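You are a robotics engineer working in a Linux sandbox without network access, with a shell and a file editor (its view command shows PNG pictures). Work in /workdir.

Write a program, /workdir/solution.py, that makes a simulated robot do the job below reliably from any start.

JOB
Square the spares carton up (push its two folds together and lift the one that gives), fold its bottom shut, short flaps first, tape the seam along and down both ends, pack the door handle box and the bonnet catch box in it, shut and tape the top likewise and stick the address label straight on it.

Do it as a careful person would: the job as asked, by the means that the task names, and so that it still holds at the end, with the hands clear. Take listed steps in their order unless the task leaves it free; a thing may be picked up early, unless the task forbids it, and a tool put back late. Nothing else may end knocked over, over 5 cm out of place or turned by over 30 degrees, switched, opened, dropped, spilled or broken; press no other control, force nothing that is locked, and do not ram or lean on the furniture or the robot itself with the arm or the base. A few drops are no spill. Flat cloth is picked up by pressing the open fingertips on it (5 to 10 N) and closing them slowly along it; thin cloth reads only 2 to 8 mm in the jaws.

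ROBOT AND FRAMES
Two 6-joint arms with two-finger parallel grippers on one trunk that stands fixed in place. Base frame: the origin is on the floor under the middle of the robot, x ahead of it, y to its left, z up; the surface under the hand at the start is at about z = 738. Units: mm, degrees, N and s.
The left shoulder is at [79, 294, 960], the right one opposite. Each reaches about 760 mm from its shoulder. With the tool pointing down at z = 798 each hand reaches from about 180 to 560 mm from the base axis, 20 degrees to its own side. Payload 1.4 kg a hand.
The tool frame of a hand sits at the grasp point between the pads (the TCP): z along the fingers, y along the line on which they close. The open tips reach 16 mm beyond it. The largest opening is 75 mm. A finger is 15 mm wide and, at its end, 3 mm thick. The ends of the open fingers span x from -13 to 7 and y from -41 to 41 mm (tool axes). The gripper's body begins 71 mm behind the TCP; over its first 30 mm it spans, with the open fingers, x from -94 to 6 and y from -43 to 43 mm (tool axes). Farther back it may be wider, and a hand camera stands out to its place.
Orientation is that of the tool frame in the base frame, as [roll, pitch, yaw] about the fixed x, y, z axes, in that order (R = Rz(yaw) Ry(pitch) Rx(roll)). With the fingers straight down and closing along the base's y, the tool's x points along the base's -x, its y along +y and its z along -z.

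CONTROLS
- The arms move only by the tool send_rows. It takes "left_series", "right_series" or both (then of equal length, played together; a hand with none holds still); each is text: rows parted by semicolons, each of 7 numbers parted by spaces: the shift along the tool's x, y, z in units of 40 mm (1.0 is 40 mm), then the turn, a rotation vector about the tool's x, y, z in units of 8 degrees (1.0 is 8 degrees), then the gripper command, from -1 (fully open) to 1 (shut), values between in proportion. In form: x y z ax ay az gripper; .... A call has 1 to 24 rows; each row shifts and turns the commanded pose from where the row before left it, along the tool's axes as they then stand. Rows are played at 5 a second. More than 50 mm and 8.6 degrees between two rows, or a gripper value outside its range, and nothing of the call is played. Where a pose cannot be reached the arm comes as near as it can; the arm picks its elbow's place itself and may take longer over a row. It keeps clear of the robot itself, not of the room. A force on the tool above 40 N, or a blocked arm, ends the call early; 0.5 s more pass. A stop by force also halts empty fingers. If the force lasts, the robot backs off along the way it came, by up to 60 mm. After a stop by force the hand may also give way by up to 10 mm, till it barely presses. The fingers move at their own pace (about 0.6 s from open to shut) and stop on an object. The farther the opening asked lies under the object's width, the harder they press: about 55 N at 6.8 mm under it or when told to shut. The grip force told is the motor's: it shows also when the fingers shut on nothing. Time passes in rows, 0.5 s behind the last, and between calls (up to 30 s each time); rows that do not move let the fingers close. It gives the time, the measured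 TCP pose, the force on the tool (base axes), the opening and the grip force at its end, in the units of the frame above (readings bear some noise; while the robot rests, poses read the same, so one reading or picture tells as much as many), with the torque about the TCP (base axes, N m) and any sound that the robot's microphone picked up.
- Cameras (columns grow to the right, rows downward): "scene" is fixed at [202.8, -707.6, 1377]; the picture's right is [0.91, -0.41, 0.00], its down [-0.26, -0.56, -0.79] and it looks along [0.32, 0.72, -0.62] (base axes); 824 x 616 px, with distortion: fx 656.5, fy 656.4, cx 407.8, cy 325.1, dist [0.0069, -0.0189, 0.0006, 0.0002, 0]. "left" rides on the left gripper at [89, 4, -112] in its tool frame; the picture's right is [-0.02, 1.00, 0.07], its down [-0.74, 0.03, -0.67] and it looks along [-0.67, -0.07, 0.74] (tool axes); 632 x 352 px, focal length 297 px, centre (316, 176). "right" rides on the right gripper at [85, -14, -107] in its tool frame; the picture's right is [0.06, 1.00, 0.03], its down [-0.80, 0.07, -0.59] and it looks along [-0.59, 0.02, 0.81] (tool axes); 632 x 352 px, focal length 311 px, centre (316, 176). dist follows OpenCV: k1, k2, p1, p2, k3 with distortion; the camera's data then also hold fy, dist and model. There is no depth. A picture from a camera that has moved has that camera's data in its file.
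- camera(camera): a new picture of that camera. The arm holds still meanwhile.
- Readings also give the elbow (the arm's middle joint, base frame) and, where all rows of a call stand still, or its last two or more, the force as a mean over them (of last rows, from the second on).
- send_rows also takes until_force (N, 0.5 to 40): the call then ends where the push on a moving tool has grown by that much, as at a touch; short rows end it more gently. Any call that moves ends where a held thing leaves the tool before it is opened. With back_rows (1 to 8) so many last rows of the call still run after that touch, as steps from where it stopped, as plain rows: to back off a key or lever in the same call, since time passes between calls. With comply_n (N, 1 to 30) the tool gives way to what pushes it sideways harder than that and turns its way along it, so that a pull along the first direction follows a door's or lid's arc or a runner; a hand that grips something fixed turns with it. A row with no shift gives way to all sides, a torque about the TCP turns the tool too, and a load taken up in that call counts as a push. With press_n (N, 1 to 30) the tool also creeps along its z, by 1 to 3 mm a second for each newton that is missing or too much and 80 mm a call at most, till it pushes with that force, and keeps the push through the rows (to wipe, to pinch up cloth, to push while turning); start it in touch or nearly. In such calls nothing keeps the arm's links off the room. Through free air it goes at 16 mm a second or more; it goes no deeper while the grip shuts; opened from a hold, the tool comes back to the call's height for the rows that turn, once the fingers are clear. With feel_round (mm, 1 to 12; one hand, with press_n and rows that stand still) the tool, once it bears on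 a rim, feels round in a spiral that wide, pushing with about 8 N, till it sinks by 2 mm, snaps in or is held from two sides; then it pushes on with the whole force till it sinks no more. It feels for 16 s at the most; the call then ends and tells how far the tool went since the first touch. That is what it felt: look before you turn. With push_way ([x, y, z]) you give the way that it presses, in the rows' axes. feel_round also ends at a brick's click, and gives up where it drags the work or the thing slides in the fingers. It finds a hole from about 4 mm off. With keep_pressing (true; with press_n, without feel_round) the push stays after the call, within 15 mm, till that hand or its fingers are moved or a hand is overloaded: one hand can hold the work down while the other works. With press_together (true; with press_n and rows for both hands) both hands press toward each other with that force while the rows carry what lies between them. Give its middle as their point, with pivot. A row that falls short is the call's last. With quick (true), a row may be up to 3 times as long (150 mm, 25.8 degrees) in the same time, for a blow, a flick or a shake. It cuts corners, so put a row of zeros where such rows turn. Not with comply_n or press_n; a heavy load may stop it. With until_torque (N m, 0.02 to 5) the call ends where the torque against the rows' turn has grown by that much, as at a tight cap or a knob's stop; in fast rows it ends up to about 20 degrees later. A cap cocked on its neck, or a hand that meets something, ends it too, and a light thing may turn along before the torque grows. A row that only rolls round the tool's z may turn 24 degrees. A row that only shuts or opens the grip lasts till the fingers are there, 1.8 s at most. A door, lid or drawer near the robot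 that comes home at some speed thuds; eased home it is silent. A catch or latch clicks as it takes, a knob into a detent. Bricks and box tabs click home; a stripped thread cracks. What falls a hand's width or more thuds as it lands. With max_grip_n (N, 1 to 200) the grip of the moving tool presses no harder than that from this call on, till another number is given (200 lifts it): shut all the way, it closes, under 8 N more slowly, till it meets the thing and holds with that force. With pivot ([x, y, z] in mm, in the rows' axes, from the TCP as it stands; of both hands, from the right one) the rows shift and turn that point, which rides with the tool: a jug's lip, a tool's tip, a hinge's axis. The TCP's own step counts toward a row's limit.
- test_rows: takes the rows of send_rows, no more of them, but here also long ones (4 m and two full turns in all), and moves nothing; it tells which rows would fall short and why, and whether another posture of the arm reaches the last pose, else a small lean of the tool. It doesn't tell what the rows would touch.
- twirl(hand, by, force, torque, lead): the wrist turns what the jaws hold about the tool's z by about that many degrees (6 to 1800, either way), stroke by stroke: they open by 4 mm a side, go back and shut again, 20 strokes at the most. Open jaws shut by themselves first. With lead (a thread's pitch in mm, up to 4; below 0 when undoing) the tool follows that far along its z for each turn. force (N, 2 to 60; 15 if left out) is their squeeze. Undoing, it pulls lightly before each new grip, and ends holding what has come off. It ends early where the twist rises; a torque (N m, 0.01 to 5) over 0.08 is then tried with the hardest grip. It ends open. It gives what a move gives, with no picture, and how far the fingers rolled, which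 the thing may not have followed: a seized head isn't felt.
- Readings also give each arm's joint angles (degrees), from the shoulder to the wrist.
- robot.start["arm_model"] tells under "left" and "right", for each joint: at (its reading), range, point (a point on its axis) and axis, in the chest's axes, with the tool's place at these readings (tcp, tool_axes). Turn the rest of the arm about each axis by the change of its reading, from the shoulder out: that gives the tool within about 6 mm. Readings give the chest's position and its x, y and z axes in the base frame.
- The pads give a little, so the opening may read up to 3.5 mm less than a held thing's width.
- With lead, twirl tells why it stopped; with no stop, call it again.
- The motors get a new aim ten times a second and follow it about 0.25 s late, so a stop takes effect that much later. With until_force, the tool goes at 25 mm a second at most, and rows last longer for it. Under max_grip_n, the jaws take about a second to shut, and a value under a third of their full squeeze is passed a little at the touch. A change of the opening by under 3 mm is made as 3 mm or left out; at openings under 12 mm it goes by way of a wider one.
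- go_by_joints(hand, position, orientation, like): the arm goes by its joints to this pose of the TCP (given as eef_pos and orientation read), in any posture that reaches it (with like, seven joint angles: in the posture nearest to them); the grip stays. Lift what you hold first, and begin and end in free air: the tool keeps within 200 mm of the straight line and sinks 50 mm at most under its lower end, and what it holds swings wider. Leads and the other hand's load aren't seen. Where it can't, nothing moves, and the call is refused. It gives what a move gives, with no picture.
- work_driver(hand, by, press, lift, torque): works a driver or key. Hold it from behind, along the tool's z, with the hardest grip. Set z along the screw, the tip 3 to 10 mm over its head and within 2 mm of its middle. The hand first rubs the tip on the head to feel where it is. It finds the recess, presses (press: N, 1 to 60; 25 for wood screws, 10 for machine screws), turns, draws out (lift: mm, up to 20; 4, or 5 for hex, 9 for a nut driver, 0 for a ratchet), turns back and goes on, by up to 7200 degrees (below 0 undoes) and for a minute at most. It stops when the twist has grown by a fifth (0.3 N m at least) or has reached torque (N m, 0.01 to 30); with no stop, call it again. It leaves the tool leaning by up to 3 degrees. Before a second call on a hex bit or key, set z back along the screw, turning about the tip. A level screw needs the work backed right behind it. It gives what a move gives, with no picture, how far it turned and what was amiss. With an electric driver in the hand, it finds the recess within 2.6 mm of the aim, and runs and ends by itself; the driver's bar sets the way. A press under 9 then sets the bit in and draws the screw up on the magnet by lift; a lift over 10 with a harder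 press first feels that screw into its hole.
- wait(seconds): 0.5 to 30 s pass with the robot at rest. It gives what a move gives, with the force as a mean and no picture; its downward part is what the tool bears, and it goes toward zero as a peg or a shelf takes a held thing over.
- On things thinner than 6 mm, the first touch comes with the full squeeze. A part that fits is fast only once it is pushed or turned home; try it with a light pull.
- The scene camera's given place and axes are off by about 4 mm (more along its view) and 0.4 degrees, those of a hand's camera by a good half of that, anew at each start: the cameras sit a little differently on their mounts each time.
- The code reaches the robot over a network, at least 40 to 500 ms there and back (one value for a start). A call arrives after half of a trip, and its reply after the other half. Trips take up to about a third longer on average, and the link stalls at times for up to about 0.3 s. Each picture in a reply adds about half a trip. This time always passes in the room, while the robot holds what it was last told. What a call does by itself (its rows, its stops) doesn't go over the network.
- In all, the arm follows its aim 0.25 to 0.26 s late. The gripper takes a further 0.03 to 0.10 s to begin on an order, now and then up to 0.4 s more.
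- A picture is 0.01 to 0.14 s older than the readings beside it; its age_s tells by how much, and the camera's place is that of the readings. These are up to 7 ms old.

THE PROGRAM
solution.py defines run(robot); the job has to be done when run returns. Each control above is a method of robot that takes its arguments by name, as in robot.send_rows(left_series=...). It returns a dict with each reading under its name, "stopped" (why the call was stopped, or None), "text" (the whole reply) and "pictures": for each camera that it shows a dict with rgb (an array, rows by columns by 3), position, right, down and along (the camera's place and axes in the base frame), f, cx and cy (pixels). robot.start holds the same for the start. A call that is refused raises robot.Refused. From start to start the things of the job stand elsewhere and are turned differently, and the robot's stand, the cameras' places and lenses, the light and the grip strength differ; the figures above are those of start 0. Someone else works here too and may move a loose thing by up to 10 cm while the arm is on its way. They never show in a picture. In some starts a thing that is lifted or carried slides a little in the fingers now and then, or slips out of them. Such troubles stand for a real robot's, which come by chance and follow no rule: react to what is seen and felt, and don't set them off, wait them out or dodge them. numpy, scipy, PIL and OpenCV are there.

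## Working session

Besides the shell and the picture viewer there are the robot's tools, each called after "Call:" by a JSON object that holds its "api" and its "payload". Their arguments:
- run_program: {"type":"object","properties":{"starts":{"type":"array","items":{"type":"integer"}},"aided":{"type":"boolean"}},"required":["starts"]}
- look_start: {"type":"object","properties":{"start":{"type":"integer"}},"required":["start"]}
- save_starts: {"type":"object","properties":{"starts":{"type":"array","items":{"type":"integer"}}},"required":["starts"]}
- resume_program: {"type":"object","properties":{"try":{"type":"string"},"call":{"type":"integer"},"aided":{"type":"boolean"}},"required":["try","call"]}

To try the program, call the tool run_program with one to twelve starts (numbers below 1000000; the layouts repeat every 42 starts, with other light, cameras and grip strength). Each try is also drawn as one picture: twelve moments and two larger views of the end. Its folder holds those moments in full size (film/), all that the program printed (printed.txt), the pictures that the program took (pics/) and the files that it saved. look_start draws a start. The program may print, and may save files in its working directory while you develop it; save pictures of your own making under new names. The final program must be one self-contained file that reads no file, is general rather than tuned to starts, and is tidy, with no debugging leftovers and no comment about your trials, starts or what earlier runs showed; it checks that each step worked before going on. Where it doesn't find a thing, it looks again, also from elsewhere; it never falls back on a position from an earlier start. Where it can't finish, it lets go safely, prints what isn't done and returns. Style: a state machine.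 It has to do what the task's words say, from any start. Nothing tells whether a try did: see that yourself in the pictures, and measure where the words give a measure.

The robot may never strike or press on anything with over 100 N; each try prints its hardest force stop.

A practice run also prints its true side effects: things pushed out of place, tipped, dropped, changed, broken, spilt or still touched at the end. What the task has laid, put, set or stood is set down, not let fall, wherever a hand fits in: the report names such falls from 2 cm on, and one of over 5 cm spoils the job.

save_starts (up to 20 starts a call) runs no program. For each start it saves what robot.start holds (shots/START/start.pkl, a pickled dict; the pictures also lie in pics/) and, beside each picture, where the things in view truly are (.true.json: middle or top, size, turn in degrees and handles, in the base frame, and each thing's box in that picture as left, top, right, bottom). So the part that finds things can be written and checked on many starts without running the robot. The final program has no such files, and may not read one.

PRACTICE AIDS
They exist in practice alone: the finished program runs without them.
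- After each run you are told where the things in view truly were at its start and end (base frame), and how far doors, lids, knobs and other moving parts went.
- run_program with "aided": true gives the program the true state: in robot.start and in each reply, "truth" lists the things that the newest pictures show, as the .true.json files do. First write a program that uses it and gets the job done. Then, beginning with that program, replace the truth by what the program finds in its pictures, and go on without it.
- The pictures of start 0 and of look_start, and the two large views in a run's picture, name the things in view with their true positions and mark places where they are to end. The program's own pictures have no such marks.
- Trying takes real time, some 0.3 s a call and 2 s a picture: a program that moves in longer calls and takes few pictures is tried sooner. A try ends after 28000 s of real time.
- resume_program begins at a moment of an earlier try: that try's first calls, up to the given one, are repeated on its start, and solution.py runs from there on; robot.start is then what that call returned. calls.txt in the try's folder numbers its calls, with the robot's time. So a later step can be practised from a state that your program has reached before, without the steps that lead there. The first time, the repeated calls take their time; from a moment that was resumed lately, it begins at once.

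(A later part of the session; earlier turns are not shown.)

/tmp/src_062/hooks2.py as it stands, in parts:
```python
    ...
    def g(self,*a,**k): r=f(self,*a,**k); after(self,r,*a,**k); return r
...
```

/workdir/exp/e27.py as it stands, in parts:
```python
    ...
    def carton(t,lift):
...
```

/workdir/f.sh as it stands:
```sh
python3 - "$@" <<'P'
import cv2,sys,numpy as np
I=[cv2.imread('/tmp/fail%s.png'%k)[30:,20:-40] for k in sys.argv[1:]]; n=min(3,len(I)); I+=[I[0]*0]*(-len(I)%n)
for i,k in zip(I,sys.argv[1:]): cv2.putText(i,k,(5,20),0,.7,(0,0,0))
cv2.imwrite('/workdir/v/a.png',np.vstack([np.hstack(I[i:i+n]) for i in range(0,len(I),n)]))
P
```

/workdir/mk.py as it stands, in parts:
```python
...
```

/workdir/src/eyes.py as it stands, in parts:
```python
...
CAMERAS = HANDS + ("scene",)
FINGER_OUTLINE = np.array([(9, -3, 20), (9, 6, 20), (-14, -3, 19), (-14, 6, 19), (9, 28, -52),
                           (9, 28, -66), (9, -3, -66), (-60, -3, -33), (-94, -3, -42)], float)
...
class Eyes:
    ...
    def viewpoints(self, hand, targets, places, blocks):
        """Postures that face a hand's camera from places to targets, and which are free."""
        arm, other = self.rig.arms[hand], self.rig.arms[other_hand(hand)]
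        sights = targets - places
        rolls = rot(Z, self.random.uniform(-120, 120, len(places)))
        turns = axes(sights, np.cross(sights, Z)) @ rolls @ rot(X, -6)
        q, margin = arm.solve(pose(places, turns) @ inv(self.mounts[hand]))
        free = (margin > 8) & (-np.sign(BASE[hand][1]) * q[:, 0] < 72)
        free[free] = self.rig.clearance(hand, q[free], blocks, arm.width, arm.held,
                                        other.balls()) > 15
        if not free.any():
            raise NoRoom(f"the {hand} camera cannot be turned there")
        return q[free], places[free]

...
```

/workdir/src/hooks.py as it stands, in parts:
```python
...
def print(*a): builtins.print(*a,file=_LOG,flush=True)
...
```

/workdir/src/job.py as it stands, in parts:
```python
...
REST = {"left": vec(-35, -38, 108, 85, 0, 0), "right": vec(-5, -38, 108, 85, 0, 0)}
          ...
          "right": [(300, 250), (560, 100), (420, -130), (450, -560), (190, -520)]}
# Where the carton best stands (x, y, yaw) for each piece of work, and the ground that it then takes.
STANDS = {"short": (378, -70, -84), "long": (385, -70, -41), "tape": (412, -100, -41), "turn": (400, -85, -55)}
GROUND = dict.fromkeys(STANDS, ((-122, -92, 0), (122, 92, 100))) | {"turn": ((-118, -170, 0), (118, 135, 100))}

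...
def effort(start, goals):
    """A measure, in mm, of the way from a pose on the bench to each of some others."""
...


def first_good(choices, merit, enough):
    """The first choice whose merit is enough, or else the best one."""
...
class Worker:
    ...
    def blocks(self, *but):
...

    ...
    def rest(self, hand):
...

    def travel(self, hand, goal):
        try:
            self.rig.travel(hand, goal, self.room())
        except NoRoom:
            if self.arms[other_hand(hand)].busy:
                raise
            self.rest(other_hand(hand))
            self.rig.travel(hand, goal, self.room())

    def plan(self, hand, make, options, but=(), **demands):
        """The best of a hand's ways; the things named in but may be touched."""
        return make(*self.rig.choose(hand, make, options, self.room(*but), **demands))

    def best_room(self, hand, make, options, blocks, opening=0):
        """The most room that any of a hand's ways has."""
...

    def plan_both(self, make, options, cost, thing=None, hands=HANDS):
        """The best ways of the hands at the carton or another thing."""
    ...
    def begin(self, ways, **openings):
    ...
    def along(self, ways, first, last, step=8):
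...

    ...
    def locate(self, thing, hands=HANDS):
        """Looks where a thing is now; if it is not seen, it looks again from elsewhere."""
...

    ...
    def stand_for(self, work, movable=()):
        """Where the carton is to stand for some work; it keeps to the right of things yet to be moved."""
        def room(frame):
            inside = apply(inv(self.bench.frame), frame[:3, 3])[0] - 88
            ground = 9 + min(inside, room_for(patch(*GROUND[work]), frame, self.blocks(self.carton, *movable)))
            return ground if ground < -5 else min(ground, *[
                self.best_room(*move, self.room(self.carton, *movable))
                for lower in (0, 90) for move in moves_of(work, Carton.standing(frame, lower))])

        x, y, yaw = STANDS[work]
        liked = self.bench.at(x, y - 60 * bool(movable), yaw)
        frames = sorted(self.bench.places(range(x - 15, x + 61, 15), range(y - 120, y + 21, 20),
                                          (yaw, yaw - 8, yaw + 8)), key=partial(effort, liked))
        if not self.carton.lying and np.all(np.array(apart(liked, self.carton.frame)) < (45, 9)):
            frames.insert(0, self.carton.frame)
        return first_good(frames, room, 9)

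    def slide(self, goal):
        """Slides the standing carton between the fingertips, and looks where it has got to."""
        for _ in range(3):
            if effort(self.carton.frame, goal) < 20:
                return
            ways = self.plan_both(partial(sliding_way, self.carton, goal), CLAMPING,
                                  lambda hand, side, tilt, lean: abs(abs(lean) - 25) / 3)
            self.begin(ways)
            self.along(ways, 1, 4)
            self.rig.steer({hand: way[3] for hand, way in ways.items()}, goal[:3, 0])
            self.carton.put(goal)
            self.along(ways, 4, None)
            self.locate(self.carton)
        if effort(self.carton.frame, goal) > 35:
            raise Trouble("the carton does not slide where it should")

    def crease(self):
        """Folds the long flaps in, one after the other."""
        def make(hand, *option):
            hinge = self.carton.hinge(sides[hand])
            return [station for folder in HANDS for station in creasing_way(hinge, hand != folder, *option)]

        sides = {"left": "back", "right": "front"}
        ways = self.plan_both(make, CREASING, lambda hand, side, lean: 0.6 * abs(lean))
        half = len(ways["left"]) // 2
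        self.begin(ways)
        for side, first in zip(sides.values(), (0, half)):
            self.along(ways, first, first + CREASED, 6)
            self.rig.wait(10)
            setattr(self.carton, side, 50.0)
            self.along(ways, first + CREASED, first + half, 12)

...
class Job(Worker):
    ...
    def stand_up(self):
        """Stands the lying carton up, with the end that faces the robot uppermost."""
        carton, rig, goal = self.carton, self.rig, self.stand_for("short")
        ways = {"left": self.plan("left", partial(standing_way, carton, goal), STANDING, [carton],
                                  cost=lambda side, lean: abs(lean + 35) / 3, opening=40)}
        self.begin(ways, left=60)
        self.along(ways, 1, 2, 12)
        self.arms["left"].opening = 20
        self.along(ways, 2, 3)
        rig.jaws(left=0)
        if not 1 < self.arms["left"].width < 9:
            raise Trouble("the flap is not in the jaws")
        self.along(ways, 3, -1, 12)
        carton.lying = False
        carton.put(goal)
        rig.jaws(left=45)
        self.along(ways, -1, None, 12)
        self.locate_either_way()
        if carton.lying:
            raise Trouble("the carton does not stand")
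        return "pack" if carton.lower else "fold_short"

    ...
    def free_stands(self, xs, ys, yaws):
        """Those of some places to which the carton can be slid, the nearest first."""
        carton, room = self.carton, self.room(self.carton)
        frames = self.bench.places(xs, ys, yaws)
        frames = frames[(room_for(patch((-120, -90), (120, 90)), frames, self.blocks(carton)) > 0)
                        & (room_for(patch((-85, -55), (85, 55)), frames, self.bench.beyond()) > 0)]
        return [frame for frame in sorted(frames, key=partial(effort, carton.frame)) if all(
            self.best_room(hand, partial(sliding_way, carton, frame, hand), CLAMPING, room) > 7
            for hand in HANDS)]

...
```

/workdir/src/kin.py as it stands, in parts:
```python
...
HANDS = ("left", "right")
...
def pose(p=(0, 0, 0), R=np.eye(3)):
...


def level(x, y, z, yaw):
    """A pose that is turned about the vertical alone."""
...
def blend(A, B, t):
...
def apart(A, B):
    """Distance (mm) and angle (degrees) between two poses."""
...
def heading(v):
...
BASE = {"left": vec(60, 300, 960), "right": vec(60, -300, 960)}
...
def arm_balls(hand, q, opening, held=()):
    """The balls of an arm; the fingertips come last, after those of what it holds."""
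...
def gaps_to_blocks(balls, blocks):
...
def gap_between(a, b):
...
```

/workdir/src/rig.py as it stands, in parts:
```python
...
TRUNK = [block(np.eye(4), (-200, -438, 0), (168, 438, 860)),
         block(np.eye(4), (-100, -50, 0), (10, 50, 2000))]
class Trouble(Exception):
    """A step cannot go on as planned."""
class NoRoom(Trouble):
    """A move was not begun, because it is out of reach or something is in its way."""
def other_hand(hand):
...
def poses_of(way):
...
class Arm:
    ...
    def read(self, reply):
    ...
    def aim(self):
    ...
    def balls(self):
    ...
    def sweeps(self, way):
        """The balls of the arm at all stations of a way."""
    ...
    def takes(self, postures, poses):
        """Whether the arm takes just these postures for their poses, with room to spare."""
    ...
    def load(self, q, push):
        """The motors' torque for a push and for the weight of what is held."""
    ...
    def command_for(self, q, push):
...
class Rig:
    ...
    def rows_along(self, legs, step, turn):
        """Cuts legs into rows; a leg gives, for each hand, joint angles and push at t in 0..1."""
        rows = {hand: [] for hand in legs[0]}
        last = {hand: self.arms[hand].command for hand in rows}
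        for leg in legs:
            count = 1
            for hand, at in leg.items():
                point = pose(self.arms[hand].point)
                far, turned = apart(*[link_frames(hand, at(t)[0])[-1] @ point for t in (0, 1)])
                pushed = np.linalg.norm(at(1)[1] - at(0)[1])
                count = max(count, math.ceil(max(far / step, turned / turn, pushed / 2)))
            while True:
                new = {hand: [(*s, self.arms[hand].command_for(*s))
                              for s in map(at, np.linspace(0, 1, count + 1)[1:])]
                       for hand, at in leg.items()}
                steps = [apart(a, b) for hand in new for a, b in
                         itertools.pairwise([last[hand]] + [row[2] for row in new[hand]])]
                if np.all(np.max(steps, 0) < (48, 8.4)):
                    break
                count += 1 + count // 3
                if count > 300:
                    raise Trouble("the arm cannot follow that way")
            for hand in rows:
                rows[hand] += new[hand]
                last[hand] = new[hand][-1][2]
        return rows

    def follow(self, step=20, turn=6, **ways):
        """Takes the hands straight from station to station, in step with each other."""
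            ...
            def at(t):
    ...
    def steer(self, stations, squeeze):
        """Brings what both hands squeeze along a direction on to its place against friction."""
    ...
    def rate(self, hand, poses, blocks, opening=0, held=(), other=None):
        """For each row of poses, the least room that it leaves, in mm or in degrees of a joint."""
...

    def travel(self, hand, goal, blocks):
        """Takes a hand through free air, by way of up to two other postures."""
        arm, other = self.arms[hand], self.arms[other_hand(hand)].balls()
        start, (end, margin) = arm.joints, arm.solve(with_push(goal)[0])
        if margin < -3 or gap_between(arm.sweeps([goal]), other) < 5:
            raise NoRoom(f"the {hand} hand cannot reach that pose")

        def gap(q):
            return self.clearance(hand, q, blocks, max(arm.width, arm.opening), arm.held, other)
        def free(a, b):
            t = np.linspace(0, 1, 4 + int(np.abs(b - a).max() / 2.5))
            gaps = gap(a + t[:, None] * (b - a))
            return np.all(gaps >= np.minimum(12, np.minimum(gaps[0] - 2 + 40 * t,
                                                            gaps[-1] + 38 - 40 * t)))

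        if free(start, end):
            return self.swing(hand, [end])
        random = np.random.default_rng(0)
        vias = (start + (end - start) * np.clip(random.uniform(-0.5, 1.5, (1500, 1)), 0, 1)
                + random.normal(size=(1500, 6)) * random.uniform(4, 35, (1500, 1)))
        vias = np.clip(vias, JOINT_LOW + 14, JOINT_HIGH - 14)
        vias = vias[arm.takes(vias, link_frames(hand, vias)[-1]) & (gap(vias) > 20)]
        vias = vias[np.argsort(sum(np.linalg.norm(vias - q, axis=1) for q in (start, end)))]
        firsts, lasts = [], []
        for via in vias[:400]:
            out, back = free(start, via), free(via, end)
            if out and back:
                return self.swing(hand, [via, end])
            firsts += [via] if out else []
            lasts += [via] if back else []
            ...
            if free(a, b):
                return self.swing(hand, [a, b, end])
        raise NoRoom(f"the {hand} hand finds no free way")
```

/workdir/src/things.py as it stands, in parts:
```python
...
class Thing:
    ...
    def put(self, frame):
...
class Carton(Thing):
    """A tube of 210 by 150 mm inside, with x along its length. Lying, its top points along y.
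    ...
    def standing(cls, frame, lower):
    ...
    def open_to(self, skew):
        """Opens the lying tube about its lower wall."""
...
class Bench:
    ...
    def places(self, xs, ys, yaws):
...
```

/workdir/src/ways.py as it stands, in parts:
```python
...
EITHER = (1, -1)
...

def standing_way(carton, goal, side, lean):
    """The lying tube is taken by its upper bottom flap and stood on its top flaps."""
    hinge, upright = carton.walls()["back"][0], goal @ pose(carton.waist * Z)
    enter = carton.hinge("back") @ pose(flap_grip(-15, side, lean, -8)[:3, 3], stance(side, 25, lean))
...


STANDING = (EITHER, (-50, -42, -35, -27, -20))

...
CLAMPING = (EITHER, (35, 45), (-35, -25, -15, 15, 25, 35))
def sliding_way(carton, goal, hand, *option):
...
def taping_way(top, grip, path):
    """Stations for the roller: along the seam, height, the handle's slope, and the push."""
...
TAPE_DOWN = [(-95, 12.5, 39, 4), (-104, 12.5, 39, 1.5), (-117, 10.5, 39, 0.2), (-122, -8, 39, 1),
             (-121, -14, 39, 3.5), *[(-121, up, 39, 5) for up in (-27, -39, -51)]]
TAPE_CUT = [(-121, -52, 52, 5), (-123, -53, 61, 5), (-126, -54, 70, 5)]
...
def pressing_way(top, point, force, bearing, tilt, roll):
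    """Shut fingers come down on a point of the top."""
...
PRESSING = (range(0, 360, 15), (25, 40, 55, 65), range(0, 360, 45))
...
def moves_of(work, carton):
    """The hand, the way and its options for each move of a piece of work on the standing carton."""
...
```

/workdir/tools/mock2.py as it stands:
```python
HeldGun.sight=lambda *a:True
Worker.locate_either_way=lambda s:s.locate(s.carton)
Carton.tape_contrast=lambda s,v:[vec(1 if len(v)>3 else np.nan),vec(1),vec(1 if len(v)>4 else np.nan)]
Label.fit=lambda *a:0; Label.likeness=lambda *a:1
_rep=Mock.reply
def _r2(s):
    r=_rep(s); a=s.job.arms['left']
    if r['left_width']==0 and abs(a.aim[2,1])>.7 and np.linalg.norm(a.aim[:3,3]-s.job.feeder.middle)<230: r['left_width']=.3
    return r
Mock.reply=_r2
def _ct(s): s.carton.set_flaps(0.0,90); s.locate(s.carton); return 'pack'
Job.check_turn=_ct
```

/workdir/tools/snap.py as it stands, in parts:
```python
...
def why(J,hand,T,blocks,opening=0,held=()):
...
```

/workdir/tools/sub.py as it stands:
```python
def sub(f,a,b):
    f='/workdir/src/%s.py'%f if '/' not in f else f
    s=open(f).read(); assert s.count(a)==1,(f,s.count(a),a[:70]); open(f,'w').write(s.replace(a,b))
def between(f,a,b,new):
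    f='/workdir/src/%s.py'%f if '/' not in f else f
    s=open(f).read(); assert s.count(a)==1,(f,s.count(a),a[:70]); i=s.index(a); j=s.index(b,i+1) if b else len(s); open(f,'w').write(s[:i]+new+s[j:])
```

View /workdir/v/a.png

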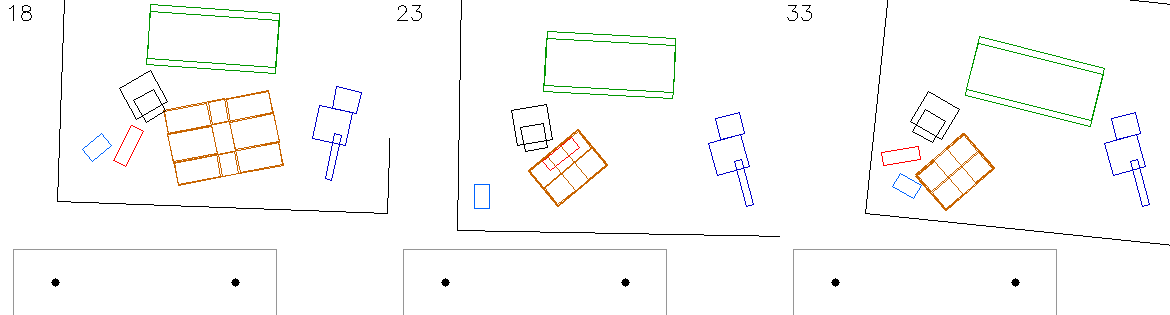

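```bash
cd /workdir && cat > /tmp/a.py <<'E'
import sys; sys.argv=sys.argv[:1]
exec(open('/workdir/tools/mock.py').read()); _s=open('/workdir/tools/snap.py').read(); exec(_s[_s.index('def why'):])
P=lambda F:(*F[:2,3].round().tolist(),round(heading(F[:3,0])))
J=pickle.load(open('/tmp/fail23.pkl','rb'))
for o in itertools.product(*CLAMPING):
    w=sliding_way(J.carton,J.carton.frame,'left',*o); r=J.rig.rate('left',np.array([poses_of(w)]),J.room(J.carton))
    if r>5: print(o,r,why(J,'left',w[0][0],J.room()))
print([(a.joints.round(),a.width) for a in J.arms.values()])
J=pickle.load(open('/tmp/fail33.pkl','rb')); print(P(J.carton.frame)); g=J.arms['right']
for st in ((412,-100,-41),(412,-160,-41),(412,-160,-49),(412,-100,-49),(440,-160,-41),(440,-160,-49),(412,-130,-33),(412,-200,-49)):
    out=[]
    for lower in (0,90):
        c=Carton.standing(J.bench.at(*st),lower)
        W=np.array([poses_of(pressing_way(c.top,(15,15),15,*o)) for o in itertools.product(*PRESSING)])
        for room in (J.bench.blocks()[:1],J.room(J.carton)):
            out.append(J.rig.rate('left',W,room,other=g.sweeps(taping_way(c.top,g.grip,TAPE_DOWN[::4]+TAPE_CUT))).max())
        out.append(J.best_room(*moves_of('tape',c)[1],room))
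    print(st,np.round(out))
J=pickle.load(open('/tmp/fail18.pkl','rb'))
tube=copy.copy(J.carton); tube.put(J.bench.at(420,-240,-90)); tube.open_to(85)
for st in ((378,-70,-72),(378,-70,-84),(378,-130,-84),(408,-130,-84),(408,-130,-72),(408,-130,-60),(408,-100,-72)):
    print(st,round(J.best_room('left',partial(standing_way,tube,J.bench.at(*st)),STANDING,J.bench.blocks(),20)))
E
python3 /tmp/a.py
```

```text
(1, 35, -35) [22.2] q [-68.  36. 117.   5.  44.  70.] margin 44 gap 22 block 23/23 ball 10
(1, 35, -25) [41.] q [-64.  29. 124.  -1.  33.  76.] margin 42 gap 31 block 10/23 ball 26
(1, 35, -15) [36.3] q [-60.  24. 129.  -5.  21.  81.] margin 37 gap 35 block 9/23 ball 26
(1, 35, 15) [22.5] q [-44.  18. 132.  -4. -19.  95.] margin 23 gap 42 block 9/23 ball 26
(1, 35, 25) [16.5] q [-38.  20. 129.   1. -31. 102.] margin 16 gap 43 block 9/23 ball 26
(1, 35, 35) [8.8] q [-33.  25. 124.   9. -43. 109.] margin 9 gap 40 block 9/23 ball 14
(1, 45, -25) [22.4] q [-65.  30. 132. -20.  35.  77.] margin 41 gap 22 block 23/23 ball 10
(1, 45, -15) [35.7] q [-61.  25. 138. -25.  23.  82.] margin 36 gap 40 block 23/23 ball 10
(1, 45, 15) [22.8] q [-43.  19. 142. -24. -20.  95.] margin 23 gap 49 block 9/23 ball 26
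(1, 45, 25) [17.] q [-37.  20. 139. -19. -34. 101.] margin 17 gap 50 block 9/23 ball 26
(1, 45, 35) [9.3] q [-32.  24. 134. -10. -47. 109.] margin 9 gap 42 block 1/23 ball 4
(-1, 35, -35) [19.9] q [-58.  22. 129.  -2.  39. -98.] margin 20 gap 22 block 23/23 ball 18
(-1, 35, -25) [25.1] q [-52.  19. 132.  -5.  26. -92.] margin 26 gap 25 block 23/23 ball 18
(-1, 35, -15) [30.8] q [-46.  18. 133.  -7.  13. -87.] margin 31 gap 38 block 23/23 ball 18
(-1, 35, 15) [35.1] q [-31.  27. 124.   1. -25. -73.] margin 45 gap 35 block 9/23 ball 25
(-1, 35, 25) [21.3] q [-27.  32. 117.   7. -36. -67.] margin 51 gap 21 block 1/23 ball 4
(-1, 35, 35) [13.9] q [-25.  40. 109.  17. -46. -60.] margin 42 gap 16 block 1/23 ball 3
(-1, 45, -35) [17.] q [-58.  22. 139. -22.  41. -98.] margin 20 gap 17 block 23/23 ball 18
(-1, 45, -25) [15.6] q [-52.  20. 142. -26.  27. -92.] margin 26 gap 16 block 23/23 ball 18
(-1, 45, -15) [24.1] q [-46.  19. 143. -27.  12. -87.] margin 31 gap 24 block 23/23 ball 18
(-1, 45, 15) [31.2] q [-29.  27. 133. -18. -29. -74.] margin 42 gap 31 block 1/23 ball 4
(-1, 45, 25) [15.5] q [-26.  32. 126. -11. -40. -68.] margin 48 gap 15 block 1/23 ball 4
(-1, 45, 35) [12.7] q [-24.  39. 117.   0. -50. -60.] margin 38 gap 13 block 1/23 ball 4
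[(array([ 42., -32., 144.,  73., -56., -96.]), 0), (array([ -5., -38., 108.,  85.,   0.,   0.]), 0)]
(427.0, -100.0, -49)
(412, -100, -41) [29. 19. 11. 29. 18. 11.]
(412, -160, -41) [27. 27. 14. 30. 30. 14.]
(412, -160, -49) [ 8.  8. 28. 14. 14. 28.]
(412, -100, -49) [ 2.  1. 28.  8.  8. 28.]
(440, -160, -41) [14. 14. 37. 20. 20. 27.]
(440, -160, -49) [ 5.  5. 33.  8.  8. 33.]
(412, -130, -33) [30. 29.  0. 30. 26.  0.]
(412, -200, -49) [ 8.  8. 29. 14. 14. 28.]
(378, -70, -72) 42
(378, -70, -84) 34
(378, -130, -84) 29
(408, -130, -84) 6
(408, -130, -72) 34
(408, -130, -60) 35
(408, -100, -72) 34
```

```bash
cd /workdir && python3 - <<'E'
exec(open('/workdir/tools/sub.py').read())
between('job','# Where the carton best stands','GROUND =','''# Where the carton best stands (x, y, yaws) for each piece of work, and the ground that it then takes.
STANDS = {"short": (378, -70, (-83, -77, -89)), "long": (385, -70, (-41, -48, -34)),
          "tape": (412, -100, (-43,)), "turn": (400, -85, (-55, -63, -47))}
''')
sub('job','''        x, y, yaw = STANDS[work]
        liked = self.bench.at(x, y - 60 * bool(movable), yaw)
        frames = sorted(self.bench.places(range(x - 15, x + 61, 15), range(y - 120, y + 21, 20),
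                                          (yaw, yaw - 8, yaw + 8)), key=partial(effort, liked))
        if not self.carton.lying and np.all(np.array(apart(liked, self.carton.frame)) < (45, 9)):
''','''        x, y, yaws = STANDS[work]
        liked = self.bench.at(x, y - 60 * bool(movable), yaws[0])
        frames = sorted(self.bench.places(range(x - 15, x + 61, 15), range(y - 120, y + 21, 20), yaws),
                        key=partial(effort, liked))
        if apart(liked, self.carton.frame)[0] < 45 and min(yaws) - 3 < self.carton.yaw < max(yaws) + 3:
''')
between('job','    def travel(self','    def plan(self','''    def travel(self, hand, goal):
        """If the hand finds no free way, first the other hand and then this one go to rest."""
        for mover in (other_hand(hand), hand):
            with suppress(NoRoom):
                return self.rig.travel(hand, goal, self.room())
            if not self.arms[mover].busy:
                with suppress(NoRoom):
                    self.rest(mover)
        return self.rig.travel(hand, goal, self.room())

''')
sub('eyes','free = (margin > 8) & (-np.sign(BASE[hand][1]) * q[:, 0] < 72)','free = (margin > 8) & (np.clip(q[:, 0], *LOOKING_YAWS[hand]) == q[:, 0])')
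sub('eyes','FINGER_OUTLINE =','LOOKING_YAWS = {"left": (-72, 15), "right": (-120, 72)}\nFINGER_OUTLINE =')
sub('ways','def standing_way(carton, goal, side, lean):','def standing_way(carton, goal, side, lean, turn):')
sub('ways','goal @ pose(carton.waist * Z)','goal @ level(0, 0, carton.waist, turn)')
sub('ways','STANDING = (EITHER, (-50, -42, -35, -27, -20))','STANDING = (EITHER, (-50, -42, -35, -27, -20), (0, 12))')
sub('job','''        ways = {"left": self.plan("left", partial(standing_way, carton, goal), STANDING, [carton],
                                  cost=lambda side, lean: abs(lean + 35) / 3, opening=40)}''','''        ways = {"left": self.plan("left", partial(standing_way, carton, goal), STANDING, [carton],
                                  cost=lambda side, lean, turn: (abs(lean + 35) + turn) / 3, opening=40)}''')
E
(python3 tools/mock.py 18,23,37,38,39 > /tmp/m1 2>&1 & python3 tools/mock.py 33,40,0,1,13 >/tmp/m2 2>&1; wait); cat /tmp/m1 /tmp/m2; python3 mk.py m=4
```

```text
18 ok None t1192 calls 563 pics 101 cpu 51 lay_outs 2
23 ok None t1251 calls 586 pics 106 cpu 62 lay_outs 2
37 ok None t1137 calls 530 pics 95 cpu 46 lay_outs 2
38 ok None t1209 calls 586 pics 107 cpu 37 lay_outs 3
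39 ok None t1311 calls 631 pics 114 cpu 53 lay_outs 3
33 FAIL fold_long 20 NoRoom('the left hand has no room for that') fold_long:580 slide:294 plan_both:120 plan:109
40 FAIL take_gun 7 Trouble('the arm cannot follow that way') take_gun:611 lay_gun_ready:337 shift_gun:329 carry:226
0 ok None t1121 calls 525 pics 92 cpu 42 lay_outs 1
1 ok None t1199 calls 563 pics 99 cpu 51 lay_outs 2
13 ok None t1175 calls 560 pics 100 cpu 38 lay_outs 2
```

```bash
cd /workdir && cat > /tmp/a.py <<'E'
import sys; sys.argv=sys.argv[:1]
exec(open('/workdir/tools/mock.py').read()); _s=open('/workdir/tools/snap.py').read(); exec(_s[_s.index('def why'):])
P=lambda F:(*F[:2,3].round().tolist(),round(heading(F[:3,0])))
J=pickle.load(open('/tmp/fail33.pkl','rb')); g=J.stand_for('long'); print(P(J.carton.frame),P(g),P(J.bench.frame))
for a,b in ((J.carton.frame,)*2,(g,g)):
    c=Carton.standing(a,90); print([int(J.rig.rate('left',np.array([poses_of(sliding_way(c,b,'left',*o))]),J.room(J.carton))[0]) for o in itertools.product(*CLAMPING)])
print([round(J.best_room(*m,J.room(J.carton))) for m in moves_of('long',c)])
J=pickle.load(open('/tmp/fail40.pkl','rb')); print(P(J.gun.frame),J.arms['right'].joints,J.arms['right'].aim[:3,3],J.arms['right'].thing)
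E
python3 /tmp/a.py; sed -n 226p src/job.py
```

```text
(378.0, -70.0, -77) (370.0, -130.0, -41) (290.0, 200.0, -6)
[9, 0, -5, -24, -35, -47, 3, -20, -24, -27, -41, -56, -2, 6, -4, -43, -45, -49, -4, -5, -25, -64, -58, -52]
[-36, -28, -14, 14, 22, 31, -39, -39, -27, -3, 2, 11, -15, -4, 4, 22, 26, 30, -17, -13, 1, 22, 26, 30]
[22, 39, 15, 12, 43, 45, 31, 33]
(621.0, -620.0, -4) [-38.1  63.2  64.3  15.8  22.  -26.7] [ 556.2 -633.   765. ] <__main__.Gun object at 0x7f529ead82d0>
            self.pick(hand, thing, grip, views)
```

```bash
cd /workdir && python3 - <<'E'
exec(open('/workdir/tools/sub.py').read())
sub('rig','''        rows = {hand: [] for hand in legs[0]}
        last = {hand: self.arms[hand].command for hand in rows}
        for leg in legs:
''','''        rows = {hand: [] for hand in legs[0]}
        last = {hand: self.arms[hand].command for hand in rows}
        loaded = {hand: self.arms[hand].command_for(*at(0)) for hand, at in legs[0].items()}
        for left in range(round(max(apart(last[hand], loaded[hand])[1] for hand in rows) / 4), 0, -1):
            for hand, at in legs[0].items():
                last[hand] = blend(last[hand], loaded[hand], 1 / left)
                rows[hand].append((*at(0), last[hand]))
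        for leg in legs:
''')
between('job','    def slide(self','    def crease(self','''    def room_to_slide(self, goal):
        return min(self.best_room(hand, partial(sliding_way, self.carton, goal, hand), CLAMPING,
                                  self.room(self.carton)) for hand in HANDS)

    def slide(self, goal):
        """Slides the standing carton between the fingertips, and looks where it has got to."""
        carton = self.carton
        for _ in range(4):
            if effort(carton.frame, goal) < 20:
                return
            stop = first_good([blend(carton.frame, goal, part) for part in (1, .5, .3)], self.room_to_slide, 5)
            ways = self.plan_both(partial(sliding_way, carton, stop), CLAMPING,
                                  lambda hand, side, tilt, lean: abs(abs(lean) - 25) / 3)
            self.begin(ways)
            self.along(ways, 1, 4)
            self.rig.steer({hand: way[3] for hand, way in ways.items()}, stop[:3, 0])
            carton.put(stop)
            self.along(ways, 4, None)
            self.locate(carton)
        if effort(carton.frame, goal) > 35:
            raise Trouble("the carton does not slide where it should")

''')
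sub('job','''        carton, room = self.carton, self.room(self.carton)
        frames = self.bench.places(xs, ys, yaws)''','''        carton, frames = self.carton, self.bench.places(xs, ys, yaws)''')
sub('job','''key=partial(effort, carton.frame)) if all(
            self.best_room(hand, partial(sliding_way, carton, frame, hand), CLAMPING, room) > 7
            for hand in HANDS)]''','''key=partial(effort, carton.frame))
                if self.room_to_slide(frame) > 7]''')
E
(python3 tools/mock.py 33 > /tmp/m1 2>&1 & python3 tools/mock.py 40 >/tmp/m2 2>&1; wait); cat /tmp/m1 /tmp/m2; python3 mk.py m=4
```

```text
33 FAIL tape 22 NoRoom('the left hand finds no free way') tape:664 rest:95 travel:327
40 ok None t1257 calls 593 pics 104 cpu 48 lay_outs 2
```

```bash
cd /workdir && cat > /tmp/a.py <<'E'
import sys; sys.argv=sys.argv[:1]
exec(open('/workdir/tools/mock.py').read()); _s=open('/workdir/tools/snap.py').read(); exec(_s[_s.index('def why'):])
P=lambda F:(*F[:2,3].round().tolist(),round(heading(F[:3,0])))
J=pickle.load(open('/tmp/fail33.pkl','rb')); print(P(J.carton.frame)); a=J.arms['left']; print(a.joints,a.aim[:3,3],a.width,J.arms['right'].joints)
for t in np.linspace(0,1,11):
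    q=a.joints+t*(REST['left']-a.joints); b=arm_balls('left',q,a.width); print('%.1f'%t,[round(gaps_to_blocks(b,k)[1:].min()) for k in (J.bench.blocks(),J.carton.blocks(),J.feeder.blocks(),TRUNK)],round(gap_between(b,J.arms['right'].balls())))
E
python3 /tmp/a.py; sed -n 662,664p src/job.py
```

```text
(412.0, -100.0, -43)
[-32.7  53.5  60.8  40.  -50.5  13.1] [434.4 -84.8 882.9] 0 [ 86.4  -0.8 112.2   8.6 -51.4 -18.3]
0.0 [18, 26, 102, 119] 28
0.1 [24, 67, 148, 131] 25
0.2 [28, 103, 185, 142] 40
0.3 [33, 139, 223, 150] 41
0.4 [31, 167, 263, 156] 18
0.5 [20, 197, 303, 159] 9
0.6 [26, 228, 343, 160] 14
0.7 [27, 262, 383, 158] 27
0.8 [43, 295, 421, 154] 25
0.9 [77, 328, 458, 148] 39
1.0 [116, 359, 491, 139] 52
        rig.follow(10, 4, right=stations(TAPE_LEAVE))
        rig.follow(12, left=press["left"][::-1])
        self.rest("left")
```

```bash
cd /workdir && python3 - <<'E'
exec(open('/workdir/tools/sub.py').read())
sub('rig','    def travel(self, hand, goal, blocks):','    def travel(self, hand, goal, blocks, berth=12):')
sub('rig','''            return np.all(gaps >= np.minimum(12, np.minimum(gaps[0] - 2 + 40 * t,
                                                            gaps[-1] + 38 - 40 * t)))''','''            ends = np.minimum(gaps[0] - 2 + 40 * t, gaps[-1] + 38 - 40 * t)
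            return np.all(gaps >= np.minimum(berth, ends))''')
sub('rig','(gap(vias) > 20)]','(gap(vias) > 1.6 * berth)]')
sub('rig','''        raise NoRoom(f"the {hand} hand finds no free way")''','''        if berth > 3:
            return self.travel(hand, goal, blocks, 3)
        raise NoRoom(f"the {hand} hand finds no free way")''')
sub('job','''        rig.follow(12, left=press["left"][::-1])
        self.rest("left")
''','''        rig.follow(12, left=press["left"][::-1])
        with suppress(NoRoom):
            self.rest("left")
''')
E
python3 tools/mock.py 33; python3 mk.py m=4
```

```text
33 ok None t1378 calls 649 pics 113 cpu 97 lay_outs 2
```

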